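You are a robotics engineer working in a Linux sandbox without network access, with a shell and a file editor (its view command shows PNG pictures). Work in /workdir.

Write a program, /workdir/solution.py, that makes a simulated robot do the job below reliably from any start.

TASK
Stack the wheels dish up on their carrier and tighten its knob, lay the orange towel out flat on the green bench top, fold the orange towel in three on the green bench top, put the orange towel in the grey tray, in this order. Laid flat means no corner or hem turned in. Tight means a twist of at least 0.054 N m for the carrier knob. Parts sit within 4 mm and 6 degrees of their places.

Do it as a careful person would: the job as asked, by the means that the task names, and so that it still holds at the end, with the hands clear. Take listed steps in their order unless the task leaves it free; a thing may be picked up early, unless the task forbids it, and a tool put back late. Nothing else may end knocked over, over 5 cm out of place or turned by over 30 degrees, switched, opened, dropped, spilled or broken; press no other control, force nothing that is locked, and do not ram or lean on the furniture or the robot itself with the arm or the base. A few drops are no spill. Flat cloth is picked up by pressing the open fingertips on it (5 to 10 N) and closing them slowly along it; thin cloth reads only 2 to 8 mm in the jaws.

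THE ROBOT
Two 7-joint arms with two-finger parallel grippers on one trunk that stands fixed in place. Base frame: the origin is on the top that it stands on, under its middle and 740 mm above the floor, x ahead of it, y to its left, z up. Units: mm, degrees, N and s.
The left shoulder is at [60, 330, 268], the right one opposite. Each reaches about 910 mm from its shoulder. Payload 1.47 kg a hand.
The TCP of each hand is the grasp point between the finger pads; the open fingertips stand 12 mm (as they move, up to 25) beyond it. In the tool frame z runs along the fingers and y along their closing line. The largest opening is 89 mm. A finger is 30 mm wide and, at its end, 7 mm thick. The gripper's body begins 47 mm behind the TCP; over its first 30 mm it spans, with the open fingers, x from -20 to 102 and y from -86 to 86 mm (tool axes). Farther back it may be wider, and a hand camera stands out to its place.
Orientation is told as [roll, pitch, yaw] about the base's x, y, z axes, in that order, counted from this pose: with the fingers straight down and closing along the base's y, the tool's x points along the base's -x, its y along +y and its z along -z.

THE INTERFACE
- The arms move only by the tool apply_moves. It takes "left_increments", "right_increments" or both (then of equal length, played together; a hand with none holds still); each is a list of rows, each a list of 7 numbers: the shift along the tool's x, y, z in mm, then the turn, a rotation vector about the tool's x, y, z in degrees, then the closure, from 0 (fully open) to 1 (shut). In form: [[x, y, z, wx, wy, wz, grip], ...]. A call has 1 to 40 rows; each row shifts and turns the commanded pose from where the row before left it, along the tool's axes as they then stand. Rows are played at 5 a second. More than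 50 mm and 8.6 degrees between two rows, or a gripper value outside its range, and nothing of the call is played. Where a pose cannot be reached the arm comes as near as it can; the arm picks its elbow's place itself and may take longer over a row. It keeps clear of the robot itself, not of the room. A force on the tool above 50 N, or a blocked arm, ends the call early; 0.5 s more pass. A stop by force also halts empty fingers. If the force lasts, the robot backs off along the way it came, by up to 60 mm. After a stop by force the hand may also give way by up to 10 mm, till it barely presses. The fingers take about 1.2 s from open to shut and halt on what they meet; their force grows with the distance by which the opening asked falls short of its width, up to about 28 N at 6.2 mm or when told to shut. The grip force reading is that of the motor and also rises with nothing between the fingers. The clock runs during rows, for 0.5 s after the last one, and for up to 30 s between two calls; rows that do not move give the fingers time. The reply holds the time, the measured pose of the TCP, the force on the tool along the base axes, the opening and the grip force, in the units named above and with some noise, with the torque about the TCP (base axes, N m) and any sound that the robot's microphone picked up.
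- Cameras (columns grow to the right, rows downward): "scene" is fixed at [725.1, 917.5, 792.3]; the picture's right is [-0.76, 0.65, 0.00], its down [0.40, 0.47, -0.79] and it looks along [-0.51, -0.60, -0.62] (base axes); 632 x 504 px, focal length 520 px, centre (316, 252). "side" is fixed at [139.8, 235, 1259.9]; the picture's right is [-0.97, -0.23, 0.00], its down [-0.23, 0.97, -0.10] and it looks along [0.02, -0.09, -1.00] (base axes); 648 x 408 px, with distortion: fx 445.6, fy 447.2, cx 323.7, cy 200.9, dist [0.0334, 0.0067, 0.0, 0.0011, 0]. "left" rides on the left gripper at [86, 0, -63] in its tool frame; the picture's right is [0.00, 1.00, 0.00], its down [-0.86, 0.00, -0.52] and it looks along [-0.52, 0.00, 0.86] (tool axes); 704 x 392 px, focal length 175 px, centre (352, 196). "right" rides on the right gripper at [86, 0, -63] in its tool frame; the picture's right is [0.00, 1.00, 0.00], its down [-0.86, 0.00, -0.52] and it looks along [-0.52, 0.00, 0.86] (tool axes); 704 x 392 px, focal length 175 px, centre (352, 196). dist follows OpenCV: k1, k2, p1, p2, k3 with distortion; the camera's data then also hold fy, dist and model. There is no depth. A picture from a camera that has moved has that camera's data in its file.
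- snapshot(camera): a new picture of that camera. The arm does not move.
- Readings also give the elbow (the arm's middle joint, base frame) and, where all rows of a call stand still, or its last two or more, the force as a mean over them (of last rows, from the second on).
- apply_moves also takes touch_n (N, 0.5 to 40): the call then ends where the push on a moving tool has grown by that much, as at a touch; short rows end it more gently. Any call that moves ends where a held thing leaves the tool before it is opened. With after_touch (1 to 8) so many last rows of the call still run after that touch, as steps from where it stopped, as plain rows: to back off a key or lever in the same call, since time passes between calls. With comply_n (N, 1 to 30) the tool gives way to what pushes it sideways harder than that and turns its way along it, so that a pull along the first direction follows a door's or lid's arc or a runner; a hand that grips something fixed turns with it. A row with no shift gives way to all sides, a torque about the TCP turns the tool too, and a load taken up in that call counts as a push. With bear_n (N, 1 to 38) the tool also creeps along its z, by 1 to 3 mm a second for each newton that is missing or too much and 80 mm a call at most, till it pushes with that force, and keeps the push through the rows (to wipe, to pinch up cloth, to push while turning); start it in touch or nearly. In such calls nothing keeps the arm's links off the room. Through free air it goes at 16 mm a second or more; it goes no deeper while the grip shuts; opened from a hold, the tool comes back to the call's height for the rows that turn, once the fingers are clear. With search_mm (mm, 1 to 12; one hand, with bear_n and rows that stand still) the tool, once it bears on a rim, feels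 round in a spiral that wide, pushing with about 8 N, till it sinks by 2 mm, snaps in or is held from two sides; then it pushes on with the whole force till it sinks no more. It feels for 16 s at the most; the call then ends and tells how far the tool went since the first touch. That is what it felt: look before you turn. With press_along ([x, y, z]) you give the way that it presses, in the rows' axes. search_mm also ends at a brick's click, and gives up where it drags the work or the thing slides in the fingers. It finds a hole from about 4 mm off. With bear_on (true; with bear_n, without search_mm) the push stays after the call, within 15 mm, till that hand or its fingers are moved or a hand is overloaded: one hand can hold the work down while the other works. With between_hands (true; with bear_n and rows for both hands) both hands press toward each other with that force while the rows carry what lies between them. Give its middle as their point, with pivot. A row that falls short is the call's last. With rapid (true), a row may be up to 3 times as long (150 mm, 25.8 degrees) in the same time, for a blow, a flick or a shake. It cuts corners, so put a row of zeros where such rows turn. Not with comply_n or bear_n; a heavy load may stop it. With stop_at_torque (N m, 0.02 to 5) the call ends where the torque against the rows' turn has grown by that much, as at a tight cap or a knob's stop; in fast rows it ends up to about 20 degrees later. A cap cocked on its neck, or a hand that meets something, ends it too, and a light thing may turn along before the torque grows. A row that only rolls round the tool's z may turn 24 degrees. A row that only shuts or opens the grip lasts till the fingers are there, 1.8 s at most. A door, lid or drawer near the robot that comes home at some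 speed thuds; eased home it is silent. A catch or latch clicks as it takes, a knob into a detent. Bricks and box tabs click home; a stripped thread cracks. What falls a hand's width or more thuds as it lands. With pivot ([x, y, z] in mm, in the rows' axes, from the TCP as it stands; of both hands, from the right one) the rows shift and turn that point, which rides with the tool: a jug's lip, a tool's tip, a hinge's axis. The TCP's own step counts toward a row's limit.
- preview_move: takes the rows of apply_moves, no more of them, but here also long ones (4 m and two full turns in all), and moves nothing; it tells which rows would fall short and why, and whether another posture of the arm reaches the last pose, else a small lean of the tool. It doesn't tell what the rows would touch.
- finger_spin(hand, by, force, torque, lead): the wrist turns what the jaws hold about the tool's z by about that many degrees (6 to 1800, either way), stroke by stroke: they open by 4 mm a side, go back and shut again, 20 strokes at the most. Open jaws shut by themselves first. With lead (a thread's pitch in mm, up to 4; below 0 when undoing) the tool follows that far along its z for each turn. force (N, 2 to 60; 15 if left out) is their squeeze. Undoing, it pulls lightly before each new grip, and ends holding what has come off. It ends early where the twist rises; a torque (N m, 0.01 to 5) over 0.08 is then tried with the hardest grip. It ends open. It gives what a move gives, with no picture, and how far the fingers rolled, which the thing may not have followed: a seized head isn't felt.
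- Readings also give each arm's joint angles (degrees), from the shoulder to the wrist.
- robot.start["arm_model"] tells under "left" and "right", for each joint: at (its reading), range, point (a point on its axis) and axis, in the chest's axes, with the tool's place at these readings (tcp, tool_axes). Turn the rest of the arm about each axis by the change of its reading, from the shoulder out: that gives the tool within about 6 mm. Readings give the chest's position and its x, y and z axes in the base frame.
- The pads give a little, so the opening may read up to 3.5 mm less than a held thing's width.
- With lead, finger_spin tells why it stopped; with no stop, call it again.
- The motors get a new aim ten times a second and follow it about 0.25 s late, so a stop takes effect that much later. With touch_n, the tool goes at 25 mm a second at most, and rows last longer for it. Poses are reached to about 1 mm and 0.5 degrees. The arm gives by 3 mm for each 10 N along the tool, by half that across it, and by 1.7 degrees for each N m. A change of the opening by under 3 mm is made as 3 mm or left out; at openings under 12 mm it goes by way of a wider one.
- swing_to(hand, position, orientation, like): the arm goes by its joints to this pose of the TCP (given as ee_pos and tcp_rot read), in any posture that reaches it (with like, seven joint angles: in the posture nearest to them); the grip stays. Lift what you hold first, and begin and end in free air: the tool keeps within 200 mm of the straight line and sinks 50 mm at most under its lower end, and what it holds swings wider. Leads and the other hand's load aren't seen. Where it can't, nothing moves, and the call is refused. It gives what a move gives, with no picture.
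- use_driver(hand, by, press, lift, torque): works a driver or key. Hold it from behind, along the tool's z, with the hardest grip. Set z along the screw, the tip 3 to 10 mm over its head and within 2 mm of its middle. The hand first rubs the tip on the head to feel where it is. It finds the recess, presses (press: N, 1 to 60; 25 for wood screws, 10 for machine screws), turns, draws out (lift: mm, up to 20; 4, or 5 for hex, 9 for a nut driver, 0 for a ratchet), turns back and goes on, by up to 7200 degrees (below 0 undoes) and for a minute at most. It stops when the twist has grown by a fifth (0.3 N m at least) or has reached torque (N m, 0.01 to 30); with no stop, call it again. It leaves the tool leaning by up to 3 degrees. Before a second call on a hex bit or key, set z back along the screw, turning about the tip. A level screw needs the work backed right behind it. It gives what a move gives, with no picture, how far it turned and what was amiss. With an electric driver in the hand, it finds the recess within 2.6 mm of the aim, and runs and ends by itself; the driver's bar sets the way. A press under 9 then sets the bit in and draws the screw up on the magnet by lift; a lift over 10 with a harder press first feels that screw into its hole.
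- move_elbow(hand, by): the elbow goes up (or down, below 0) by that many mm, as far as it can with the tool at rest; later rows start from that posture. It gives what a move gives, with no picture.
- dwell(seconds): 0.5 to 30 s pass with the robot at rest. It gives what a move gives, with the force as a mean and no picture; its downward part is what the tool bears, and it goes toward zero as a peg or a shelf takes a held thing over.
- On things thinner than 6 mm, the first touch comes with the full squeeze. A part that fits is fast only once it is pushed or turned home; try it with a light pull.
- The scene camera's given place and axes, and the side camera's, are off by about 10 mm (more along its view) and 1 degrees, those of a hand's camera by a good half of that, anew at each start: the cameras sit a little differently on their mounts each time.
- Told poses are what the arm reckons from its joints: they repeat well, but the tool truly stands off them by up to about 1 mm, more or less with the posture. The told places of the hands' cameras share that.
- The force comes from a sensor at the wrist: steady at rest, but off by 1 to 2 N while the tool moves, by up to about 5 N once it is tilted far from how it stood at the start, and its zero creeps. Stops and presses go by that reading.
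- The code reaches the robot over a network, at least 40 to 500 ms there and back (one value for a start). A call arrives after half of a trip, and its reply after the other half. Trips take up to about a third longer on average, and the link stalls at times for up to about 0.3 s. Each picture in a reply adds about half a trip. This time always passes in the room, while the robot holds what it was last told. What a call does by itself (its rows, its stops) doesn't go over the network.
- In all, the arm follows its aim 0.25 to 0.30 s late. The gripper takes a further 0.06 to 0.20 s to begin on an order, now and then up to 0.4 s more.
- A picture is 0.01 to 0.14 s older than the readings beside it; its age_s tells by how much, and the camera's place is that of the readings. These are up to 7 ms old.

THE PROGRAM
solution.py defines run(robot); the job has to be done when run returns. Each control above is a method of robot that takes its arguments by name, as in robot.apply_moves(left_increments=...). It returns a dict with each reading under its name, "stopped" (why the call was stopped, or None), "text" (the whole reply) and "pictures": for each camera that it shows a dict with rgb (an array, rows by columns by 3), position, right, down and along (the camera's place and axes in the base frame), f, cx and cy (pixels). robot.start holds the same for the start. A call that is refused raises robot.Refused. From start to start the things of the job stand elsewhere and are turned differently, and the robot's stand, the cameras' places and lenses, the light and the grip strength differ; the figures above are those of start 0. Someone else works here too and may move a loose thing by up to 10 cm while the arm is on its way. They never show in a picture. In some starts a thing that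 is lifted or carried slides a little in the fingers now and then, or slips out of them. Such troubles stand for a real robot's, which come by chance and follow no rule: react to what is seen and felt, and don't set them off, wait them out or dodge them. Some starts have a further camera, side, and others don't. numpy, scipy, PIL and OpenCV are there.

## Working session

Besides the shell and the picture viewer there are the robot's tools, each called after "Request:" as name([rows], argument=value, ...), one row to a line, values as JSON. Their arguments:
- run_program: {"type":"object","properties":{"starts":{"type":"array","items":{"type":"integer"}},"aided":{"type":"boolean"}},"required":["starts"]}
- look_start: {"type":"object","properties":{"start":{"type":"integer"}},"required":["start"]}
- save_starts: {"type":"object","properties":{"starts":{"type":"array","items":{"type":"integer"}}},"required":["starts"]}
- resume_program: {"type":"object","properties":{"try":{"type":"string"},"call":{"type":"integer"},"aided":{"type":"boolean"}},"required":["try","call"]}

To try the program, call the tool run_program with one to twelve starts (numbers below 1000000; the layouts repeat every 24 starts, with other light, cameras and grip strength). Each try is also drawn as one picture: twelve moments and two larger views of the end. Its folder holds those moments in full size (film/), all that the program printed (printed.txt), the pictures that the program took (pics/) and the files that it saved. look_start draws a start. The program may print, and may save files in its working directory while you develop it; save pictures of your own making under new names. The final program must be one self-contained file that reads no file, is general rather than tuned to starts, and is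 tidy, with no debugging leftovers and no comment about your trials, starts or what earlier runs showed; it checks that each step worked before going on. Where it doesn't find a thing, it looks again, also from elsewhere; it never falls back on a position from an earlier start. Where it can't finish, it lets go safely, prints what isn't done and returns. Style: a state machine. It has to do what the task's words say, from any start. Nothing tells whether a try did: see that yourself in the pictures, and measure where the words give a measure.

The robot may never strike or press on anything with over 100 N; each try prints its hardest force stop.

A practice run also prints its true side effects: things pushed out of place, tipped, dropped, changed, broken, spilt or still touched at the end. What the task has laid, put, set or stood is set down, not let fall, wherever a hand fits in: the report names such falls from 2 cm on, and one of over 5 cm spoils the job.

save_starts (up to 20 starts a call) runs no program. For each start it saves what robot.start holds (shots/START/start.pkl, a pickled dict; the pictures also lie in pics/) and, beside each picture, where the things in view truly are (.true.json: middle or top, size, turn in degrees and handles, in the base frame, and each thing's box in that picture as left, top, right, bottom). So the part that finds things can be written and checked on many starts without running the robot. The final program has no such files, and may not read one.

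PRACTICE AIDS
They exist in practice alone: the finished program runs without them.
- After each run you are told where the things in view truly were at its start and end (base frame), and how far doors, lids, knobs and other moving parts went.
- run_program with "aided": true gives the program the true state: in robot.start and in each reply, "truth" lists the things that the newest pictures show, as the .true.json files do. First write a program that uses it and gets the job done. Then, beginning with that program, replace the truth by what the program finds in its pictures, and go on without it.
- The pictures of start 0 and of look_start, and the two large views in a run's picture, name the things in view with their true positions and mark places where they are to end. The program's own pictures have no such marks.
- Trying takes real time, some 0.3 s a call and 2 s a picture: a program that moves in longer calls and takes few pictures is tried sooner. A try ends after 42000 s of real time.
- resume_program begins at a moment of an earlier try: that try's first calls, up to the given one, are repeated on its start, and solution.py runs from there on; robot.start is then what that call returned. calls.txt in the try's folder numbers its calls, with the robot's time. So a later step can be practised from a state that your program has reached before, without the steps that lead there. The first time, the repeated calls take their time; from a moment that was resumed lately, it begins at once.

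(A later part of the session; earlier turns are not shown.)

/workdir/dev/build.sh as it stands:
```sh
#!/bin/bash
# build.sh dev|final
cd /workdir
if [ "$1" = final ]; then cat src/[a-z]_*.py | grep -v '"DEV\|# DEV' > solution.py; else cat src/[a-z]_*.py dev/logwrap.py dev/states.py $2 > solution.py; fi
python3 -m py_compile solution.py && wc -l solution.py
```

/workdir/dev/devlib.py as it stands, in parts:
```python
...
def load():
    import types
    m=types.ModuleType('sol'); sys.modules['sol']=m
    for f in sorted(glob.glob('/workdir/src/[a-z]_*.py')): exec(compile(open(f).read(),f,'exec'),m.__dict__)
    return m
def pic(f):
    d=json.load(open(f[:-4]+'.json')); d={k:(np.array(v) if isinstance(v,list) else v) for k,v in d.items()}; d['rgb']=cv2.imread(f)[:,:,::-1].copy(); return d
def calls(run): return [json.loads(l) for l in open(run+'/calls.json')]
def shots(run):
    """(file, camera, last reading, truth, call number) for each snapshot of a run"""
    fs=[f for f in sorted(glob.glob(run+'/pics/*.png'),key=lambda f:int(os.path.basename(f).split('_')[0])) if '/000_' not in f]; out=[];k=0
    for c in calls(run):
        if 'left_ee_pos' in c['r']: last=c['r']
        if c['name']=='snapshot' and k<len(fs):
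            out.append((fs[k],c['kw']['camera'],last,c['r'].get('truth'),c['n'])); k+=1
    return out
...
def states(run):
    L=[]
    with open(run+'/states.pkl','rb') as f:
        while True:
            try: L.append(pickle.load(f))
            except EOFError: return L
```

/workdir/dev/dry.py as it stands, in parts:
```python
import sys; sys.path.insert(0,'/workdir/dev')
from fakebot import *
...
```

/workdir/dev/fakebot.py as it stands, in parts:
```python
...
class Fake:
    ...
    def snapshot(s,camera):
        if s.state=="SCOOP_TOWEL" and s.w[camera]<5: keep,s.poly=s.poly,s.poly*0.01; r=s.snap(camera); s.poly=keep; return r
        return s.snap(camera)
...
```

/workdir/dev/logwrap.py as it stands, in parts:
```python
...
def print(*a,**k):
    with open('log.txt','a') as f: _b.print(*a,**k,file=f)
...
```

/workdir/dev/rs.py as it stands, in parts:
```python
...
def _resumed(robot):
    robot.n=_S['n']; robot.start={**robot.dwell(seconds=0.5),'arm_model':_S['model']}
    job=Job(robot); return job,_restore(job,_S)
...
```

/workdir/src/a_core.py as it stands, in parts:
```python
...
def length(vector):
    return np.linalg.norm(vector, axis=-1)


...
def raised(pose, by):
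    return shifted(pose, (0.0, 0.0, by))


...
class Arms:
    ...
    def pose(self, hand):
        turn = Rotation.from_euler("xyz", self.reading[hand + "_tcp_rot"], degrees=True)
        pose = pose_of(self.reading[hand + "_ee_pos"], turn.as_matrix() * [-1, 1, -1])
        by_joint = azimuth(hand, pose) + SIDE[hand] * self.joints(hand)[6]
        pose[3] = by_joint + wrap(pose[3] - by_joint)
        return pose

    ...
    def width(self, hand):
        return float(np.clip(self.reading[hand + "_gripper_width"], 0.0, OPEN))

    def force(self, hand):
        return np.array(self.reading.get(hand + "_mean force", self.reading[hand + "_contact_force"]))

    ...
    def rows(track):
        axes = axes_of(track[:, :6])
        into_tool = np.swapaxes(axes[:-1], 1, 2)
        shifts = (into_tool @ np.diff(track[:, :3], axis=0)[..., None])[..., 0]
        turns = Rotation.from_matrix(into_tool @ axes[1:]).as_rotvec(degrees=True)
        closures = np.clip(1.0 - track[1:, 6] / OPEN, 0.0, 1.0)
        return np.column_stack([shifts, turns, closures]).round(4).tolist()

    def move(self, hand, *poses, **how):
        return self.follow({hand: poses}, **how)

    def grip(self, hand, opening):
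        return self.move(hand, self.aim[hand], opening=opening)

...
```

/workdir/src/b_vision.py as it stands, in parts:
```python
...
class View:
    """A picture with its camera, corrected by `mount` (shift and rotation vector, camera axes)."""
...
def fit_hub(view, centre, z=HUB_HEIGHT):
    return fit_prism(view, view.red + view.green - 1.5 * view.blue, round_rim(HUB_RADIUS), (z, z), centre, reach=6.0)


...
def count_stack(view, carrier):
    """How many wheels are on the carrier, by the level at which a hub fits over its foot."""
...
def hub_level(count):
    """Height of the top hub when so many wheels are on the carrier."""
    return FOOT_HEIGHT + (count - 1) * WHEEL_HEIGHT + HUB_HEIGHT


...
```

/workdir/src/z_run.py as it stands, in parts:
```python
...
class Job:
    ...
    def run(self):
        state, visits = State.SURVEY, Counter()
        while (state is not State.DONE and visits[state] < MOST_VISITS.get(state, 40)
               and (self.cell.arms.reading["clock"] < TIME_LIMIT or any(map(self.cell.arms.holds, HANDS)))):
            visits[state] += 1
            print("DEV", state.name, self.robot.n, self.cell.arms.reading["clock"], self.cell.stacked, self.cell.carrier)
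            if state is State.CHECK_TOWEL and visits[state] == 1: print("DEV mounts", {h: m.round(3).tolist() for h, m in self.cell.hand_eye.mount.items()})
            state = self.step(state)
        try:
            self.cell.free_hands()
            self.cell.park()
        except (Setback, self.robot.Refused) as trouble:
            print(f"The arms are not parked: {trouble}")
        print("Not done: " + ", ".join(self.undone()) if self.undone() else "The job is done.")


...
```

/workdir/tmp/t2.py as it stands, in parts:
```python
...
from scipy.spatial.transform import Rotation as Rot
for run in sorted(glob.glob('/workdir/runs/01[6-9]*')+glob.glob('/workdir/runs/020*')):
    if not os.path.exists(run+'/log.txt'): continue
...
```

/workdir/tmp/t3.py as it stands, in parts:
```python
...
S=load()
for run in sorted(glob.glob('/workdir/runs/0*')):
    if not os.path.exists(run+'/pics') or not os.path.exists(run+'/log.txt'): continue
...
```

```bash
cd /workdir; sed -n 1504,1522p runs/021_start114/solution.py; python3 dev/show.py 021_start114 0 999 lrt | tail -22 | cut -c1-330; sed -n 1,30p dev/logwrap.py
```

```text
    def press_stack(self):
        """Push a wheel that hangs askew on the rod down, with a fingertip on either side of the rod."""
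        cell, arms, opening = self.cell, self.arms, 30.0
        self.stack_was_pressed = True
        (_, heading), hand = max((self.rod_heading(Grasp(WHEEL, hand, 0.0)), hand) for hand in HANDS)
        over = np.array([*cell.carrier, ROD_TOP + 50.0, heading, 0.0, 0.0])
        cell.go({hand: over}, opening=opening)
        arms.settle(hand, over)
        lowest = max(hub_level(cell.stacked) + tip_length(opening) - 1.0, ROD_TOP - 38.0)
        arms.move(hand, raised(arms.aim[hand], lowest - over[2]), step=3.0, touch_n=12.0)
        arms.move(hand, over, step=25.0)
        return State.CHECK_CARRIER

    def start_knob(self):
        """Set the knob on the rod and run it most of the way down, in long strokes of the wrist."""
        arms, hand = self.arms, self.grasp.hand
        last, first = self.stroke_range(hand, arms.aim[hand])
        self.roll_to(first, arms.aim[hand][2])
        if not self.find_rod():
129 t=228 apply_ left=3 |l [159.8 425.7 82.3] [-0 -22 -136] w29.0 F[0.7 0.3 -0.2] Tz-0.03 g20  
130 t=233 apply_ left=22 |l [171.7 69.0 77.8] [0 -22 -121] w29.0 F[0.6 0.0 -0.2] Tz-0.04 g20  
131 t=235 apply_ left=7 touch_n=6.0 |l [171.7 69.0 44.8] [0 -22 -121] w29.0 F[0.6 0.1 -0.1] Tz-0.04 g20  
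132 t=237 apply_ left=10 touch_n=3.0 |l [172.0 68.1 31.6] [0 -22 -121] w29.0 F[0.6 0.0 -0.1] Tz-0.04 g20 stopped in row 8 (left hand): the force on the tool changed by as much 
133 t=239 apply_ left=4 |l [172.0 67.9 91.2] [-0 -22 -120] w51.5 F[0.6 -0.2 0.0] Tz-0.04 g0  
134 t=240 move_e hand=left by=250 |l [172.4 68.1 91.7] [-0 -22 -120] w51.5 F[0.7 -0.1 -0.2] Tz-0.04 g0 |r [357.5 -639.6 235.8] [-0 -0 134] w30.0 F[0.2 0.0 0.6] Tz-0.01 g0  left hand out of reach, approached as far as the arm can: row 1
135 t=242 apply_ left=7 rapid=True |l [356.8 283.6 204.0] [0 -0 -121] w51.5 F[-0.1 -0.2 -0.2] Tz-0.01 g0  
136 snap camera=left [('carrier', '[247 307 64]', 0, 152.0), ('h wheel', '[248 307 27]', 0, 102.0), ('h wheel', '[247 308 79]', 0, -121.0), ('h wheel', '[247 307 53]', 0, -147.0), ('h wheel', '[248 305 111]', 15, -28.0), ('er knob', '[167 60 9]', 0, -108.0)] 
137 t=245 apply_ left=8 rapid=True |l [358.9 640.2 238.9] [-0 -0 -134] w62.4 F[0.0 -0.2 0.0] Tz-0.02 g0  
138 t=248 apply_ right=15 rapid=True |r [166.9 60.4 69.4] [-0 -0 134] w62.0 F[0.2 0.0 0.5] Tz0.0 g0  
139 snap camera=right [('carrier', '[247 307 64]', 0, 152.0), ('h wheel', '[248 307 27]', 0, 102.0), ('h wheel', '[247 308 79]', 0, -121.0), ('h wheel', '[247 307 53]', 0, -147.0), ('h wheel', '[248 305 111]', 15, -28.0), ('er knob', '[167 60 9]', 0, -108.0)] 
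140 t=250 apply_ right=2 |r [163.7 61.8 51.8] [-0 -0 134] w62.0 F[0.2 0.0 0.4] Tz0.0 g0  
141 t=250 apply_ right=1 |r [164.8 61.9 53.0] [-0 -0 134] w62.0 F[0.2 0.0 0.3] Tz0.0 g0  
142 t=252 apply_ right=5 touch_n=4.0 |r [164.7 61.5 29.0] [-0 -0 134] w62.0 F[0.1 0.1 0.6] Tz-0.01 g0  
143 t=253 apply_ right=1 |r [164.8 61.6 29.1] [-0 -0 134] w30.0 F[0.2 0.1 0.7] Tz-0.01 g20  
144 snap camera=right [('carrier', '[247 307 64]', 0, 152.0), ('h wheel', '[248 307 27]', 0, 102.0), ('h wheel', '[247 308 79]', 0, -121.0), ('h wheel', '[247 307 53]', 0, -147.0), ('h wheel', '[248 305 111]', 15, -28.0), ('er knob', '[167 60 9]', 0, -108.0)] 
145 t=254 apply_ right=3 |r [163.6 60.9 77.9] [-0 -0 134] w30.0 F[0.2 -0.1 0.1] Tz-0.01 g20  
146 t=263 apply_ right=40 |r [384.7 -606.7 226.5] [-0 -0 134] w29.0 F[0.2 0.0 0.1] Tz0.0 g20  
147 t=264 apply_ right=3 |r [357.4 -639.1 234.6] [-0 -0 134] w29.0 F[0.2 0.1 0.2] Tz0.0 g20  
148 t=273 apply_ right=40 |r [458.2 136.1 189.6] [-0 -0 134] w28.7 F[0.2 -0.2 0.0] Tz-0.01 g20  
149 t=276 apply_ right=12 |r [243.9 306.4 178.6] [-0 -0 134] w28.7 F[0.2 -0.1 0.0] Tz0.0 g20  
150 snap camera=right [('carrier', '[247 307 64]', 0, 152.0), ('h wheel', '[248 307 27]', 0, 102.0), ('h wheel', '[247 308 79]', 0, -121.0), ('h wheel', '[247 307 53]', 0, -147.0), ('h wheel', '[248 305 111]', 15, -28.0), ('er knob', '[246 304 163]', 0, -121.0)] 

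import os as _os, json as _json, time as _time, builtins as _b
_t0=_time.time()
def print(*a,**k):
    with open('log.txt','a') as f: _b.print(*a,**k,file=f)
class _Logged:
    def __init__(s,r): s._r=r; s.start=r.start; s.Refused=r.Refused; s.truth=r.start.get('truth'); s.n=0; s._w('start',{},r.start)
    def _w(s,name,kw,r):
        if r.get('truth'): s.truth=r['truth']
        with open('calls.json','a') as f: f.write(_json.dumps(dict(n=s.n,name=name,kw=kw,wall=round(_time.time()-_t0,1),r={k:v for k,v in r.items() if k!='pictures'}),default=lambda o:o.tolist())+'\n')
    def __getattr__(s,name):
        fn=getattr(s._r,name)
        def call(**kw):
            s.n+=1; r=fn(**kw); s._w(name,kw,r); return r
        return call
_run=run
def run(robot):
    try: _run(_Logged(robot))
    except Exception:
        import traceback; print(traceback.format_exc()); raise
```

```bash
cd /workdir; cat > tmp/x12.py <<'E'
def _tops(robot,label):
    T=[t for t in robot.snapshot(camera='left').get('truth') or [] if t['name'] in('dish wheel','wheel carrier')]
    print('X',label,robot.n,[(t.get('tilt'),t.get('yaw'),np.round(t['centre']).astype(int).tolist()) for t in T])
def _run(robot):
    job,state=_resumed(robot); a=job.cell.arms; a.aim['left']=a.pose('left')
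    _tops(robot,'held')
    a.grip('left',78.0); print('X',a.force('left'),a.width('left')); _tops(robot,'open')
    a.move('left',raised(a.aim['left'],59.0),step=25.0); _tops(robot,'risen')
E
python3 dev/rs.py 023_start108 88 tmp/x12.py
```

```text
2392 solution.py
THREAD_WHEEL
```

Request:
resume_program(try="023_start108", call=91, aided=true)

```text
start 108: the program ran to its end; ended at 169 s after 6 calls; force stops 1, the hardest at 50 N; side effects: none; picture: runs/024_start108/film.png
truly, at the start (base frame, mm): wheel carrier middle [103.0, -188.0, 64.0], turned 147.0 degrees; dish wheel middle [487.0, 12.0, 13.0], turned 143.0 degrees; dish wheel middle [351.0, 277.0, 13.0], turned 60.0 degrees; dish wheel middle [467.0, 114.0, 13.0], turned 1.0 degrees; dish wheel middle [203.0, 97.0, 13.0], turned -126.0 degrees; carrier knob middle [321.0, -97.0, 9.0], turned -14.0 degrees; orange towel middle [350.0, -281.0, 14.0], its own corners [[249.0, -380.0, 1.0], [257.0, -306.0, 1.0], [497.0, -196.0, 1.0], [455.0, -385.0, 1.0]], 43% lying open; green bench top top [180.0, -220.0, 0.0], turned 90.0 degrees; grey tray top [204.0, -606.0, 4.0], turned 105.0 degrees; grey tray middle [204.0, -606.0, 13.0], turned 105.0 degrees
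truly, at the end (base frame, mm): wheel carrier middle [103.0, -187.0, 64.0], turned 147.0 degrees; dish wheel middle [102.0, -188.0, 53.0], turned 173.0 degrees; dish wheel middle [105.0, -186.0, 111.0], turned 41.0 degrees; dish wheel middle [102.0, -187.0, 79.0], turned -3.0 degrees; dish wheel middle [103.0, -187.0, 27.0], turned 16.0 degrees; carrier knob middle [321.0, -97.0, 9.0], turned -14.0 degrees; orange towel middle [350.0, -281.0, 14.0], its own corners [[249.0, -380.0, 1.0], [257.0, -306.0, 1.0], [497.0, -196.0, 1.0], [455.0, -385.0, 1.0]], 43% lying open; green bench top top [180.0, -220.0, 0.0], turned 90.0 degrees; grey tray top [204.0, -606.0, 4.0], turned 105.0 degrees; grey tray middle [204.0, -606.0, 13.0], turned 105.0 degrees
```

```bash
cd /workdir; cat runs/024_start108/log.txt; python3 dev/show.py 024_start108 0 999 lt | cut -c1-300
```

```text
X held 90 [(0, 147.0, [103, -187, 64]), (0, 176.0, [103, -188, 53]), (0, 60.0, [103, -187, 105]), (0, 5.0, [103, -187, 79]), (0, 19.0, [104, -187, 27])]
X [ 0.69  4.95 12.83] 77.7
X open 92 [(0, 147.0, [103, -187, 64]), (0, 174.0, [103, -187, 53]), (14, 42.0, [105, -187, 111]), (0, 0.0, [102, -188, 79]), (0, 17.0, [103, -187, 27])]
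X risen 94 [(0, 147.0, [103, -187, 64]), (0, 173.0, [102, -188, 53]), (14, 41.0, [105, -186, 111]), (0, -3.0, [102, -187, 79]), (0, 16.0, [103, -187, 27])]
0 t=164 start  |l [108.3 -183.6 122.9] [0 -11 -149] w55.5 F[-0.1 1.0 3.6] Tz-0.04 g28  
89 t=165 dwell seconds=0.5 |l [108.3 -183.7 122.9] [0 -11 -149] w55.5 F[-0.1 1.0 3.5] Tz-0.04 g27  
90 snap camera=left [('carrier', '[103 -187 64]', 0, 147.0), ('h wheel', '[103 -188 53]', 0, 176.0), ('h wheel', '[103 -187 105]', 0, 60.0), ('h wheel', '[103 -187 79]', 0, 5.0), ('h wheel', '[104 -187 27]', 0, 19.0), ('er knob', '[321 -97 9]', 0, -14.0)] 
91 t=167 apply_ left=1 |l [108.5 -183.2 122.9] [0 -11 -149] w77.7 F[0.2 0.0 -0.2] Tz-0.04 g0 stopped in row 1 (left hand): the force on the tool passed its limit a 
92 snap camera=left [('carrier', '[103 -187 64]', 0, 147.0), ('h wheel', '[103 -187 53]', 0, 174.0), ('h wheel', '[105 -187 111]', 14, 42.0), ('h wheel', '[102 -188 79]', 0, 0.0), ('h wheel', '[103 -187 27]', 0, 17.0), ('er knob', '[321 -97 9]', 0, -14.0)] 
93 t=168 apply_ left=3 |l [107.8 -183.3 182.0] [0 -11 -149] w78.0 F[-0.1 -0.1 -0.1] Tz-0.03 g0  
94 snap camera=left [('carrier', '[103 -187 64]', 0, 147.0), ('h wheel', '[102 -188 53]', 0, 173.0), ('h wheel', '[105 -186 111]', 14, 41.0), ('h wheel', '[102 -187 79]', 0, -3.0), ('h wheel', '[103 -187 27]', 0, 16.0), ('er knob', '[321 -97 9]', 0, -14.0)] 
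```

```bash
cd /workdir; cat > tmp/x12.py <<'E'
def _tops(robot,label):
    T=[t for t in robot.snapshot(camera='left').get('truth') or [] if t['name'] in('dish wheel','wheel carrier')]
    print('X',label,robot.n,[(t.get('tilt'),t.get('yaw'),np.round(t['centre']).astype(int).tolist()) for t in T])
def _run(robot):
    job,state=_resumed(robot); a=job.cell.arms; a.aim['left']=a.pose('left')
    for w in (50.0,54.0,58.0,62.0,66.0,70.0,74.0,78.0):
        s=a.grip('left',w); print('X',w,s,a.force('left'),a.width('left'),a.reading['left_finger_force'],a.reading['left_wrist_torque'])
        if s or w in (58.0,78.0): _tops(robot,'open')
        if s: print(a.reading['text'])
E
python3 dev/rs.py 023_start108 88 tmp/x12.py; grep -h -o '"stopped": "[^"]*limit[^"]*"' runs/024_start108/calls.json runs/023_start124/calls.json; grep -n 'passed its limit' runs/023_start124/calls.json | cut -c1-80
```

```text
2393 solution.py
THREAD_WHEEL
"stopped": "stopped in row 1 (left hand): the force on the tool passed its limit at 50 N (the readings are from after the stop); the commanded pose is now the measured one"
"stopped": "stopped in row 5 (left hand): the force on the tool passed its limit at 50 N (the readings are from after the stop); the commanded pose is now the measured one"
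90:{"n": 89, "name": "apply_moves", "kw": {"left_increments": [[0.0, 0.0, 0.0, 0
```

Request:
resume_program(try="023_start108", call=91, aided=true)

```text
start 108: the program ran to its end; ended at 176 s after 11 calls; force stops 0; side effects: none; picture: runs/025_start108/film.png
truly, at the start (base frame, mm): wheel carrier middle [103.0, -188.0, 64.0], turned 147.0 degrees; dish wheel middle [487.0, 12.0, 13.0], turned 143.0 degrees; dish wheel middle [351.0, 277.0, 13.0], turned 60.0 degrees; dish wheel middle [467.0, 114.0, 13.0], turned 1.0 degrees; dish wheel middle [203.0, 97.0, 13.0], turned -126.0 degrees; carrier knob middle [321.0, -97.0, 9.0], turned -14.0 degrees; orange towel middle [350.0, -281.0, 14.0], its own corners [[249.0, -380.0, 1.0], [257.0, -306.0, 1.0], [497.0, -196.0, 1.0], [455.0, -385.0, 1.0]], 43% lying open; green bench top top [180.0, -220.0, 0.0], turned 90.0 degrees; grey tray top [204.0, -606.0, 4.0], turned 105.0 degrees; grey tray middle [204.0, -606.0, 13.0], turned 105.0 degrees
truly, at the end (base frame, mm): wheel carrier middle [103.0, -188.0, 64.0], turned 148.0 degrees; dish wheel middle [103.0, -188.0, 53.0], turned 179.0 degrees; dish wheel middle [105.0, -186.0, 111.0], turned 42.0 degrees; dish wheel middle [103.0, -188.0, 79.0], turned 8.0 degrees; dish wheel middle [104.0, -188.0, 27.0], turned 21.0 degrees; carrier knob middle [321.0, -97.0, 9.0], turned -14.0 degrees; orange towel middle [350.0, -281.0, 14.0], its own corners [[249.0, -380.0, 1.0], [257.0, -306.0, 1.0], [497.0, -196.0, 1.0], [455.0, -385.0, 1.0]], 43% lying open; green bench top top [180.0, -220.0, 0.0], turned 90.0 degrees; grey tray top [204.0, -606.0, 4.0], turned 105.0 degrees; grey tray middle [204.0, -606.0, 13.0], turned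 105.0 degrees
```

```bash
cd /workdir; cat runs/025_start108/log.txt | cut -c1-260
```

```text
X 50.0 None [-0.12  0.9   3.48] 55.5 27.3 [0.11, 0.04, -0.04]
X 54.0 None [-0.58 -1.01  2.72] 56.4 8.3 [-0.04, 0.01, -0.01]
X 58.0 None [-0.19 -0.73  0.67] 57.9 0.1 [0.02, 0.02, -0.04]
X open 93 [(0, 148.0, [103, -188, 64]), (0, 179.0, [103, -188, 53]), (16, 42.0, [105, -186, 111]), (0, 8.0, [103, -188, 79]), (0, 21.0, [104, -188, 27])]
X 62.0 None [ 0.14 -0.18  0.09] 62.1 0.0 [0.03, 0.01, -0.04]
X 66.0 None [ 0.16 -0.19  0.12] 66.0 0.0 [0.02, 0.01, -0.04]
X 70.0 None [ 0.14 -0.21  0.13] 69.9 0.1 [0.01, 0.01, -0.03]
X 74.0 None [ 0.15 -0.23  0.13] 74.1 0.0 [0.02, 0.01, -0.03]
X 78.0 None [ 0.16 -0.22  0.13] 78.0 0.0 [0.02, 0.01, -0.04]
X open 99 [(0, 148.0, [103, -188, 64]), (0, 179.0, [103, -188, 53]), (16, 42.0, [105, -186, 111]), (0, 8.0, [103, -188, 79]), (0, 21.0, [104, -188, 27])]
```

```bash
cd /workdir; cat > tmp/x12.py <<'E'
def _tops(robot,label):
    T=[t for t in robot.snapshot(camera='left').get('truth') or [] if t['name'] in('dish wheel','wheel carrier')]
    print('X',label,robot.n,[(t.get('tilt'),t.get('yaw'),np.round(t['centre']).astype(int).tolist()) for t in T])
def _rd(a,l,s=None): print('X',l,s,a.pose('left').round(1),a.force('left'),a.width('left'),a.reading['left_finger_force'],a.reading['left_wrist_torque'])
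def _run(robot):
    job,state=_resumed(robot); a=job.cell.arms; a.aim['left']=a.pose('left'); _rd(a,'start')
    for dz in (1.0,1.0,1.0):
        _rd(a,'up',a.move('left',raised(a.aim['left'],dz)))
    _tops(robot,'held')
    _rd(a,'open',a.grip('left',78.0)); _tops(robot,'open')
E
python3 dev/rs.py 023_start108 88 tmp/x12.py; python3 dev/show.py 023_start124 86 92 lt | cut -c1-330
```

```text
2394 solution.py
THREAD_WHEEL
86 snap camera=left [('carrier', '[255 -54 64]', 0, 163.0), ('h wheel', '[254 -53 27]', 0, 175.0), ('h wheel', '[256 -54 163]', 0, 67.0), ('h wheel', '[255 -54 53]', 0, 114.0), ('h wheel', '[255 -53 79]', 0, 120.0), ('er knob', '[497 39 9]', 0, 114.0)] 
87 t=131 apply_ left=2 |l [256.2 -53.9 163.1] [0 0 139] w55.6 F[-0.1 -0.1 0.0] Tz0.0 g27  
88 t=134 apply_ left=10 touch_n=4.0 |l [256.0 -53.9 138.7] [0 0 139] w55.6 F[-0.2 -0.2 -0.3] Tz0.0 g28 stopped in row 10 (left hand): the force on the tool changed by as muc 
89 t=137 apply_ left=5 bear_n=8.0 search_mm=5.0 press_along=[-0.0, -0.0, 1.0] |l [254.7 -53.2 124.2] [0 -0 139] w55.6 F[-0.1 0.0 -0.2] Tz0.01 g26 stopped in row 5 (left hand): the force on the tool passed its limit a the left tool went since the first touch: [-1.6, 0.9, -14.4]
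90 t=139 apply_ left=4 |l [254.7 -53.2 182.5] [0 0 139] w77.7 F[0.0 0.0 0.0] Tz0.01 g0  
91 t=140 apply_ left=2 rapid=True |l [254.6 -53.2 205.8] [0 0 139] w77.7 F[-0.1 -0.1 -0.1] Tz0.01 g0  
92 snap camera=left [('carrier', '[255 -52 64]', 0, 161.0), ('h wheel', '[254 -52 27]', 0, 161.0), ('h wheel', '[255 -52 105]', 0, 63.0), ('h wheel', '[254 -52 53]', 0, 100.0), ('h wheel', '[255 -53 79]', 0, 104.0), ('er knob', '[497 39 9]', 0, 114.0)] 
```

Request:
resume_program(try="023_start108", call=91, aided=true)

```text
start 108: the program ran to its end; ended at 170 s after 7 calls; force stops 0; side effects: none; picture: runs/026_start108/film.png
truly, at the start (base frame, mm): wheel carrier middle [103.0, -188.0, 64.0], turned 147.0 degrees; dish wheel middle [487.0, 12.0, 13.0], turned 143.0 degrees; dish wheel middle [351.0, 277.0, 13.0], turned 60.0 degrees; dish wheel middle [467.0, 114.0, 13.0], turned 1.0 degrees; dish wheel middle [203.0, 97.0, 13.0], turned -126.0 degrees; carrier knob middle [321.0, -97.0, 9.0], turned -14.0 degrees; orange towel middle [350.0, -281.0, 14.0], its own corners [[249.0, -380.0, 1.0], [257.0, -306.0, 1.0], [497.0, -196.0, 1.0], [455.0, -385.0, 1.0]], 43% lying open; green bench top top [180.0, -220.0, 0.0], turned 90.0 degrees; grey tray top [204.0, -606.0, 4.0], turned 105.0 degrees; grey tray middle [204.0, -606.0, 13.0], turned 105.0 degrees
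truly, at the end (base frame, mm): wheel carrier middle [103.0, -187.0, 64.0], turned 147.0 degrees; dish wheel middle [103.0, -188.0, 53.0], turned 176.0 degrees; dish wheel middle [103.0, -187.0, 105.0], turned 60.0 degrees; dish wheel middle [103.0, -187.0, 79.0], turned 5.0 degrees; dish wheel middle [104.0, -187.0, 27.0], turned 19.0 degrees; carrier knob middle [321.0, -97.0, 9.0], turned -14.0 degrees; orange towel middle [350.0, -281.0, 14.0], its own corners [[249.0, -380.0, 1.0], [257.0, -306.0, 1.0], [497.0, -196.0, 1.0], [455.0, -385.0, 1.0]], 43% lying open; green bench top top [180.0, -220.0, 0.0], turned 90.0 degrees; grey tray top [204.0, -606.0, 4.0], turned 105.0 degrees; grey tray middle [204.0, -606.0, 13.0], turned 105.0 degrees
```

```bash
cd /workdir; cat runs/026_start108/log.txt | cut -c1-260
```

```text
X start None [ 108.3 -183.7  122.9   30.8    9.4    5.7] [-0.13  1.    3.5 ] 55.5 27.2 [0.11, 0.04, -0.04]
X up None [ 108.3 -183.7  123.    30.8    9.4    5.7] [-0.1  0.6  2.8] 55.5 27.0 [0.09, 0.03, -0.04]
X up None [ 108.3 -183.6  123.    30.8    9.3    5.8] [ 0.1 -0.2  0.9] 55.5 27.5 [0.01, 0.02, -0.03]
X up None [ 108.3 -183.6  123.7   30.8    9.3    5.8] [ 0.  -0.4 -0.2] 55.5 28.0 [0.02, 0.01, -0.04]
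X held 93 [(0, 147.0, [103, -187, 64]), (0, 176.0, [103, -188, 53]), (0, 60.0, [103, -187, 106]), (0, 5.0, [103, -187, 79]), (0, 19.0, [104, -187, 27])]
X open None [ 108.4 -183.7  123.9   30.8    9.3    5.9] [ 0.09 -0.11  0.14] 77.7 0.0 [0.0, 0.0, -0.04]
X open 95 [(0, 147.0, [103, -187, 64]), (0, 176.0, [103, -188, 53]), (0, 60.0, [103, -187, 105]), (0, 5.0, [103, -187, 79]), (0, 19.0, [104, -187, 27])]
```

```bash
cd /workdir; cat dev/devlib.py | head -50; ls runs | sed 's/_start.*//' | sort | uniq -c | tr '\n' ' '; du -sh runs; df -h . | tail -1
```

```text
import sys,glob,json,os,pickle,numpy as np,cv2
np.set_printoptions(precision=1,suppress=True,linewidth=200)
def load():
    import types
    m=types.ModuleType('sol'); sys.modules['sol']=m
    for f in sorted(glob.glob('/workdir/src/[a-z]_*.py')): exec(compile(open(f).read(),f,'exec'),m.__dict__)
    return m
def pic(f):
    d=json.load(open(f[:-4]+'.json')); d={k:(np.array(v) if isinstance(v,list) else v) for k,v in d.items()}; d['rgb']=cv2.imread(f)[:,:,::-1].copy(); return d
def calls(run): return [json.loads(l) for l in open(run+'/calls.json')]
def shots(run):
    """(file, camera, last reading, truth, call number) for each snapshot of a run"""
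    fs=[f for f in sorted(glob.glob(run+'/pics/*.png'),key=lambda f:int(os.path.basename(f).split('_')[0])) if '/000_' not in f]; out=[];k=0
    for c in calls(run):
        if 'left_ee_pos' in c['r']: last=c['r']
        if c['name']=='snapshot' and k<len(fs):
            out.append((fs[k],c['kw']['camera'],last,c['r'].get('truth'),c['n'])); k+=1
    return out
def layout(s):
    th={}
    for f in glob.glob(f'/workdir/shots/{s}/pics/*.true.json'):
        for t in json.load(open(f))['things']:
            t.pop('box',None); th[json.dumps(t)]=t
    return list(th.values())
def grid(ims,cols):
    H=max(i.shape[0] for i in ims);W=max(i.shape[1] for i in ims)
    M=np.zeros((-(-len(ims)//cols)*H,cols*W,3),np.uint8)
    for k,i in enumerate(ims): M[k//cols*H:k//cols*H+i.shape[0],k%cols*W:k%cols*W+i.shape[1]]=i
    return M
def states(run):
    L=[]
    with open(run+'/states.pkl','rb') as f:
        while True:
            try: L.append(pickle.load(f))
            except EOFError: return L
      1 002       4 003       8 004      12 005      12 006      12 007      12 008       1 009       1 010       1 011       1 012       1 013       1 014       1 015      12 016      12 017       1 018      12 019      12 020       1 021       1 022      12 023       1 024       1 025       1 026 1.7G	runs
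/dev/vda        252G  3.3G   78G   4% /
```

```bash
cd /workdir; cat > dev/askew.py <<'E'
import sys; sys.path.insert(0,'/workdir/dev')
from devlib import *
m=load(); rows=[]; n=0
for run in sorted(glob.glob('/workdir/runs/0*')):
    if not os.path.exists(run+'/calls.json'): continue
    seen=set()
    for c in calls(run):
        T=c['r'].get('truth') or []; C=[t for t in T if t['name']=='wheel carrier']
        for t in T:
            if C and t['name']=='dish wheel' and np.hypot(*np.subtract(t['centre'],C[0]['centre'])[:2])<8 and t['centre'][2]<118:
                lv=round((t['centre'][2]-27)/26); seen.add((lv,3<t.get('tilt',0)))
    n+=len({l for l,_ in seen})
    if any(b for _,b in seen): print(run[-12:],sorted(l for l,b in seen if b))
print('placed',n)
for run in sorted(glob.glob('/workdir/runs/017*')+glob.glob('/workdir/runs/019*')+glob.glob('/workdir/runs/020*')+glob.glob('/workdir/runs/023*')):
    S=states(run); sh=shots(run)
    for s,nx in zip(S,S[1:]):
        if s['state']!='CHECK_CARRIER': continue
        x=[y for y in sh if s['n']<y[4]<=nx['n']]
        if not x: continue
        f,cam,last,T,k=x[-1]; C=[t for t in T if t['name']=='wheel carrier']
        if not C: continue
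        W=[t for t in T if t['name']=='dish wheel' and np.hypot(*np.subtract(t['centre'],C[0]['centre'])[:2])<8]
        if not W or any(t['name']=='carrier knob' and t['centre'][2]>100 for t in T): continue
        top=max(W,key=lambda t:t['centre'][2]); cnt=round((top['centre'][2]-27)/26)+1
        mount=dict((a[1],np.array(b[1])) for a,b in nx['cell']['hand_eye'][2]['mount'][2])[cam]
        v=m.View(pic(f),mount); car=np.array(nx['cell']['carrier'][1])
        rows.append((run[-12:],k,cnt,top.get('tilt',0),f,mount,car))
pickle.dump(rows,open('/workdir/tmp/askew.pkl','wb')); print(len(rows),sum(r[3]>3 for r in rows))
E
python3 dev/askew.py; cat > tmp/q.py <<'E'
import sys; sys.path.insert(0,'/workdir/dev')
from devlib import *
m=load(); R=pickle.load(open('/workdir/tmp/askew.pkl','rb')); out=[]
for run,k,cnt,tilt,f,mount,car in R:
    v=m.View(pic(f),mount); fit=m.fit_hub(v,car,m.hub_level(cnt))
    out.append((cnt,tilt,fit.share,fit.grown,m.length(fit.centre-car),m.count_stack(v,car),m.length(v.position[:2]-car)))
o=np.array(out); np.set_printoptions(precision=2)
for c in (1,2,3,4):
    s=o[(o[:,0]==c)&(o[:,1]<=3)]; print(c,len(s),'share',np.percentile(s[:,2],[0,2,10,50]),'grown',np.percentile(s[:,3],[0,50,100]),'off',np.percentile(s[:,4],[50,98,100]),'wrong',(s[:,5]!=c).sum())
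print(o[o[:,1]>3][:,2:])
E
python3 tmp/q.py
```

```text
/004_start19 [3]
s/005_start8 [0, 3]
/006_start17 [3]
/007_start18 [0, 1, 2]
s/008_start0 [2]
s/008_start7 [1, 3]
016_start100 [1, 2]
016_start114 [1]
s/016_start7 [1, 3]
/016_start99 [3]
017_start113 [0, 1, 2, 3]
017_start115 [2]
/017_start98 [3]
/017_start99 [1]
019_start115 [0, 1]
020_start108 [1]
020_start112 [0, 1, 2]
020_start114 [3]
021_start114 [3]
023_start108 [3]
023_start114 [3]
024_start108 [3]
025_start108 [3]
placed 406Traceback (most recent call last):
  File "/workdir/dev/askew.py", line 16, in <module>
    S=states(run); sh=shots(run)
  File "/workdir/dev/devlib.py", line 32, in states
    with open(run+'/states.pkl','rb') as f:
         ~~~~^^^^^^^^^^^^^^^^^^^^^^^^
FileNotFoundError: [Errno 2] No such file or directory: '/workdir/runs/017_start108/states.pkl'
Traceback (most recent call last):
  File "/workdir/tmp/q.py", line 3, in <module>
    m=load(); R=pickle.load(open('/workdir/tmp/askew.pkl','rb')); out=[]
                            ~~~~^^^^^^^^^^^^^^^^^^^^^^^^^^^^^^^
FileNotFoundError: [Errno 2] No such file or directory: '/workdir/tmp/askew.pkl'
```

```bash
cd /workdir; sed -i 's|    S=states(run); sh=shots(run)|    if not os.path.exists(run+"/states.pkl") or not os.path.exists(run+"/pics"): continue\n    S=states(run); sh=shots(run)|' dev/askew.py; python3 dev/askew.py | tail -1; python3 tmp/q.py | cut -c1-200 | head -60
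```

```text
303 44
1 61 share [0.94 0.94 0.94 0.96] grown [0.1  0.7  1.05] off [0.47 1.45 1.53] wrong 0
2 48 share [0.94 0.94 0.94 0.96] grown [0.16 0.64 0.89] off [0.8  1.18 1.19] wrong 0
3 56 share [0.96 0.96 0.96 0.97] grown [0.15 0.67 0.85] off [0.67 1.11 1.27] wrong 0
4 94 share [0.56 1.   1.   1.  ] grown [-1.32  0.49  0.86] off [0.65 3.88 4.  ] wrong 0
[[  0.99   0.9    0.51   3.    80.99]
 [  1.     0.73   0.31   4.    85.56]
 [  0.96   1.51   2.2    2.    94.52]
 [  0.5   -1.84   6.81   0.   197.55]
 [  0.48  -1.1    4.28   4.   168.3 ]
 [  0.44  -1.89   7.59   0.   202.29]
 [  0.46  -1.42   4.98   4.   189.91]
 [  0.52  -1.58   7.3    0.   158.28]
 [  0.49  -1.63   8.49   0.   163.13]
 [  0.39   0.03   5.53   0.   122.49]
 [  0.56  -1.7    7.48   0.   155.02]
 [  0.32   0.1    5.35   0.   119.14]
 [  0.5   -1.44   6.93   0.   153.45]
 [  0.5   -1.65   8.6    0.   164.32]
 [  0.36   0.05   5.62   3.   123.73]
 [  0.52  -1.4    8.     0.   156.79]
 [  0.37   0.13   5.43   0.   119.08]
 [  0.58  -1.51   7.4    0.   152.75]
 [  0.48  -1.67   9.43   0.   169.68]
 [  0.37   0.14   5.2    0.   120.57]
 [  0.47  -1.3    6.7    0.   153.51]
 [  0.42  -1.49   8.72   0.   164.86]
 [  0.29   0.64   0.14   0.   202.4 ]
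 [  0.4   -0.16   0.47   0.   197.59]
 [  0.36   1.02   1.09   0.   146.1 ]
 [  0.44  -1.71   6.24   0.   189.2 ]
 [  0.43   0.2    0.14   0.   199.28]
 [  0.38   0.92   0.68   0.   145.  ]
 [  0.43  -1.6    5.32   0.   188.78]
 [  0.33   0.06   0.18   0.   198.34]
 [  0.3    0.63   1.33   0.   145.62]
 [  0.4   -1.77   6.17   0.   188.2 ]
 [  0.41   0.13   0.35   0.   198.58]
 [  0.41   1.22   1.17   0.   144.54]
 [  0.48  -2.18   5.47   0.   187.96]
 [  0.39   0.35   0.24   0.   198.47]
 [  0.38   1.1    0.98   0.   143.67]
 [  0.46  -1.56   6.15   0.   187.85]
 [  0.42  -0.22   1.02   0.   199.96]
 [  0.39   1.42   0.99   0.   144.14]
 [  0.48  -1.76   5.99   0.   187.62]
 [  0.39   0.47   1.03   0.   198.22]
 [  0.63   1.2    2.42   4.   191.14]
 [  0.61   0.87   2.85   4.   170.58]]
```

```bash
cd /workdir; cat >> tmp/q.py <<'E'
print('---')
seen={}
for r,x in zip(R,o):
    if (x[1]>3 or x[2]<0.9 or x[4]>2):
        seen[r[0]]=seen.get(r[0],0)+1
        if seen[r[0]]<4: print(r[:4],x[2:])
E
python3 tmp/q.py | sed -n '/---/,$p'
```

```text
---
('017_start115', 115, 3, 180) [ 0.99  0.9   0.51  3.   80.99]
('/017_start98', 145, 4, 180) [ 1.    0.73  0.31  4.   85.56]
('/017_start99', 69, 2, 15) [ 0.96  1.51  2.2   2.   94.52]
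('019_start110', 159, 4, 0) [ 1.   -1.25  3.    4.   82.17]
('019_start110', 177, 4, 0) [ 1.   -1.31  2.58  4.   79.59]
('019_start110', 188, 4, 0) [ 1.   -1.27  3.85  4.   97.96]
('019_start114', 124, 4, 0) [  0.56   0.86   1.02   4.   186.18]
('020_start114', 111, 4, 15) [  0.5   -1.84   6.81   0.   197.55]
('020_start114', 136, 4, 15) [  0.48  -1.1    4.28   4.   168.3 ]
('020_start114', 149, 4, 15) [  0.44  -1.89   7.59   0.   202.29]
('023_start108', 94, 4, 16) [  0.29   0.64   0.14   0.   202.4 ]
('023_start108', 110, 4, 16) [  0.4   -0.16   0.47   0.   197.59]
('023_start108', 124, 4, 16) [  0.36   1.02   1.09   0.   146.1 ]
('023_start114', 112, 4, 15) [  0.63   1.2    2.42   4.   191.14]
('023_start114', 131, 4, 15) [  0.61   0.87   2.85   4.   170.58]
```

```bash
cd /workdir; python3 dev/show.py 023_start114 100 190 lrt | grep -v "snap\|move_e" | cut -c1-210 | awk 'NR<12 || NR>38' | head -60; grep "DEV" runs/023_start114/log.txt | sed -n 25,60p | cut -c1-70 | tr '\n' ';'
```

```text
100 t=158 apply_ left=1 |l [158.3 608.8 54.0] [0 -22 -150] w88.4 F[0.4 0.1 -0.7] Tz-0.02 g0  
101 t=160 apply_ left=5 touch_n=4.0 |l [158.2 608.1 30.0] [0 -22 -150] w88.4 F[0.2 0.2 -0.4] Tz0.0 g0  
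102 t=162 apply_ left=1 |l [158.3 608.1 30.0] [0 -22 -150] w56.4 F[0.4 0.0 -0.3] Tz0.0 g19  
104 t=163 apply_ left=3 |l [159.2 608.0 81.6] [0 -22 -150] w56.4 F[0.3 0.2 -0.6] Tz-0.01 g20  
105 t=169 apply_ left=28 |l [258.1 309.6 180.5] [0 -22 -150] w56.4 F[0.4 0.1 -0.6] Tz-0.01 g20  
107 t=170 apply_ left=2 |l [257.8 308.9 162.2] [0 -22 -150] w56.4 F[0.4 -0.1 -0.7] Tz-0.02 g19  
108 t=173 apply_ left=10 touch_n=4.0 |l [257.9 308.9 135.9] [0 -22 -150] w56.4 F[0.0 0.1 -0.8] Tz-0.01 g20 stopped in row 10 (left hand): the force on the tool changed by as muc 
109 t=181 apply_ left=5 bear_n=8.0 search_mm=5.0 press_along=[0.3697467572738293, -0.001621641432778517, 0.9291311563845824] |l [257.7 312.5 118.4] [0 -23 -150] w59.7 F[0.1 0.3 0.6] Tz0.0 g20 stopped in row 5 (
110 t=183 apply_ left=4 |l [257.3 312.4 180.8] [0 -23 -150] w78.5 F[0.5 0.0 -0.7] Tz-0.02 g0  
111 t=185 apply_ left=3 rapid=True |l [357.1 292.5 205.0] [0 0 -150] w78.5 F[-0.1 -0.1 0.0] Tz0.0 g0  
113 t=187 apply_ left=3 rapid=True |l [245.8 410.6 126.1] [-3 -13 -142] w62.4 F[0.2 -0.1 -0.3] Tz-0.01 g0  
150 t=244 apply_ right=1 |r [249.0 305.9 149.5] [0 -0 98] w43.9 F[0.2 0.0 0.3] Tz0.0 g0  
151 t=246 apply_ right=11 rapid=True |r [249.1 306.0 150.3] [0 0 -28] w43.9 F[0.2 -0.1 0.2] Tz-0.01 g0  
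152 t=248 apply_ right=1 |r [248.9 306.0 150.3] [0 0 -28] w30.0 F[0.6 0.1 2.3] Tz0.0 g20  
153 t=251 apply_ right=11 rapid=True stop_at_torque=0.16 |r [247.4 307.5 150.2] [-0 -0 98] w30.0 F[-1.0 2.7 2.2] Tz-0.01 g20  
154 t=252 apply_ right=1 |r [248.8 306.1 148.7] [-0 -0 98] w43.9 F[0.0 0.0 0.3] Tz-0.01 g0  
155 t=255 apply_ right=11 rapid=True |r [249.2 306.6 149.1] [-0 0 -28] w43.9 F[0.2 -0.2 0.3] Tz-0.01 g0  
156 t=256 apply_ right=1 |r [248.8 307.1 149.2] [-0 0 -28] w29.7 F[0.6 1.8 0.5] Tz-0.01 g20  
157 t=259 apply_ right=11 rapid=True stop_at_torque=0.16 |r [248.3 306.9 149.1] [0 -0 97] w29.0 F[0.1 3.3 1.3] Tz0.0 g20  
158 t=260 apply_ right=1 |r [248.9 305.9 147.9] [-0 0 98] w44.6 F[0.3 0.0 0.3] Tz-0.01 g0  
159 t=263 apply_ right=11 rapid=True |r [248.8 306.3 148.2] [0 0 -28] w44.6 F[0.2 -0.3 0.5] Tz-0.01 g0  
160 t=264 apply_ right=1 |r [248.6 306.4 149.0] [0 0 -28] w29.0 F[1.3 2.4 0.7] Tz-0.01 g20  
161 t=267 apply_ right=11 rapid=True stop_at_torque=0.16 |r [248.5 306.9 148.5] [0 -0 98] w29.0 F[0.3 3.0 1.1] Tz0.0 g19  
162 t=268 apply_ right=1 |r [249.2 306.4 147.6] [0 -0 98] w44.6 F[0.2 -0.1 0.5] Tz0.0 g0  
163 t=271 apply_ right=11 rapid=True |r [248.7 306.2 148.6] [-0 0 -28] w44.6 F[0.3 -0.1 0.2] Tz0.0 g0  
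164 t=272 apply_ right=1 |r [249.2 306.7 149.4] [0 0 -28] w29.7 F[1.3 2.2 0.9] Tz-0.01 g19  
165 t=275 apply_ right=11 rapid=True stop_at_torque=0.16 |r [248.4 307.0 149.1] [-0 -0 97] w29.7 F[0.8 3.4 2.0] Tz0.01 g20  
166 t=276 apply_ right=1 |r [248.4 305.9 147.7] [-0 -0 98] w43.9 F[0.2 -0.1 0.2] Tz0.0 g0  
167 t=279 apply_ right=11 rapid=True |r [249.4 306.3 148.3] [0 0 -28] w43.6 F[0.4 0.0 0.5] Tz-0.01 g0  
168 t=280 apply_ right=1 |r [248.9 306.8 148.8] [0 0 -28] w30.0 F[1.2 2.2 0.9] Tz-0.01 g20  
169 t=283 apply_ right=11 rapid=True stop_at_torque=0.16 |r [248.7 306.6 148.0] [-0 -0 97] w30.0 F[1.2 2.4 0.2] Tz-0.01 g20  
170 t=284 apply_ right=1 |r [248.7 306.3 147.6] [-0 -0 98] w43.9 F[0.3 0.0 0.4] Tz0.0 g0  
171 t=287 apply_ right=11 rapid=True |r [249.2 305.8 148.5] [0 0 -28] w43.9 F[0.4 0.0 0.4] Tz-0.02 g0  
172 t=288 apply_ right=1 |r [248.4 306.6 149.1] [0 -0 -28] w30.0 F[0.8 2.1 0.6] Tz-0.01 g20  
173 t=291 apply_ right=11 rapid=True stop_at_torque=0.16 |r [249.1 305.9 148.4] [-0 -0 98] w30.0 F[3.0 -0.6 3.4] Tz0.0 g20  
174 t=292 apply_ right=1 |r [248.7 306.4 147.4] [0 -0 98] w43.9 F[0.4 -0.3 0.4] Tz0.0 g0  
175 t=295 apply_ right=11 rapid=True |r [248.7 306.3 148.5] [0 0 -28] w43.9 F[0.3 -0.2 0.3] Tz-0.01 g0  
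176 t=297 apply_ right=1 |r [248.5 306.6 149.0] [0 0 -28] w29.7 F[0.6 0.9 0.5] Tz-0.01 g20  
177 t=299 apply_ right=11 rapid=True stop_at_torque=0.16 |r [248.9 306.0 148.3] [-0 0 98] w29.7 F[1.6 0.1 1.3] Tz-0.02 g20  
178 t=301 apply_ right=1 |r [248.4 305.8 147.8] [-0 0 98] w43.6 F[0.5 -0.1 0.5] Tz-0.01 g0  
179 t=303 apply_ right=11 rapid=True |r [249.7 306.2 148.8] [-0 0 -28] w43.6 F[0.4 0.2 0.5] Tz-0.01 g0  
180 t=305 apply_ right=1 |r [248.4 306.8 148.8] [0 -0 -28] w29.0 F[0.1 1.3 0.5] Tz-0.01 g20  
181 t=308 apply_ right=10 rapid=True stop_at_torque=0.16 |r [249.3 305.5 148.1] [-0 0 116] w29.0 F[2.2 -1.8 1.3] Tz-0.02 g20  
182 t=309 apply_ right=1 |r [248.4 305.8 148.0] [-0 0 116] w44.6 F[0.4 -0.1 0.7] Tz-0.01 g0  
183 t=310 apply_ right=5 rapid=True |r [248.8 306.3 148.5] [0 0 -148] w44.6 F[0.3 -0.1 0.5] Tz-0.01 g0  
184 t=336 finger hand=right by=900 force=15 torque=0.08 lead=1.25 |l [219.7 766.6 240.0] [0 -0 -110] w62.4 F[-0.1 -0.1 0.2] Tz-0.01 g0 |r [248.8 306.7 146.9] [0 0 -113] w44.6 F[0.3 0.0 0.6] Tz-0.01 g0 the twist
185 t=337 apply_ right=3 |r [248.9 306.5 186.6] [0 0 -113] w51.2 F[-0.1 -0.1 0.3] Tz-0.01 g0  
186 t=338 apply_ right=3 rapid=True |r [302.6 262.4 205.2] [-0 0 -112] w51.2 F[0.3 0.0 0.6] Tz-0.01 g0  
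188 t=340 apply_ right=4 rapid=True |r [396.6 136.7 244.6] [0 -0 -88] w51.2 F[0.2 0.0 0.5] Tz-0.01 g0  
190 t=344 apply_ right=16 rapid=True |r [359.2 -639.8 240.7] [-0 0 134] w51.2 F[0.5 0.1 0.7] Tz-0.01 g0  
DEV seat -0.6;DEV CHECK_CARRIER 94 151.5 2 [250.45660841 305.72434007];DEV PICK_PART 96 152.7 3 [250.17375527 305.54757816];DEV BRING_OVER_ROD 104 162.7 3 [250.17375527 305.54757816];DEV slid 0.5912083040005343 [338.97031474 295.86605866];DEV THREAD_WHEEL 107 170.0 3 [250.58985724 305.46541155];DEV seat -3.3;DEV CHECK_CARRIER 110 182.9 3 [250.58985724 305.46541155];DEV PICK_PART 112 184.9 4 [250.13052762 305.50345103];DEV bore [-1.4 -0.1] 0.48;DEV SET_ASIDE 125 198.9 4 [250.13052762 305.50345103];DEV CHECK_CARRIER 129 210.1 4 [250.13052762 305.50345103];DEV PICK_PART 131 212.1 4 [250.08160438 305.39632678];DEV bore [-0.4 -0.4] 0.35;DEV BRING_OVER_ROD 140 225.8 4 [250.08160438 305.39632678];DEV make way left 12;DEV slid 0.7095365199202147 [356.93903956 248.17035747];DEV START_KNOB 145 233.2 4 [249.58455499 306.11952   ];DEV knob 122.5;DEV TIGHTEN_KNOB 182 308.9 4 [249.58455499 306.11952   ];DEV CHECK_CARRIER 185 337.3 4 [249.58455499 306.11952   ];DEV CHECK_TOWEL 187 338.5 4 [248.0531395 308.1885428];DEV mounts {'left': [6.845, -13.512, 12.046, -0.282, -0.408, -0.622], ;DEV tray moved Fit(centre=array([ 262.84487117, -126.97660998]), angle;DEV outline [376. 129.   7. 298. 172.  42.] True;DEV LIFT_TOWEL 189 340.1 4 [248.0531395 308.1885428];DEV corners 0 [(np.float64(1.8), -3), (np.float64(1.3), -4), (np.float;DEV unwind left -80;DEV pinch [array([503., 202.,  24.,  79.,   0.,   0.]), array([408.,  ;DEV widths [3.3, 3.6];DEV carry -1.2 [376. 129. 366.  54. 154.];DEV LAY_TOWEL 200 373.8 4 [248.0531395 308.1885428];DEV site [335. 120.   5. 228.];DEV side same 5;DEV carry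 -3.1 [490. 134.   4.  95. 228.];DEV CHECK_TOWEL 216 406.0 4 [248.0531395 308.1885428];
```

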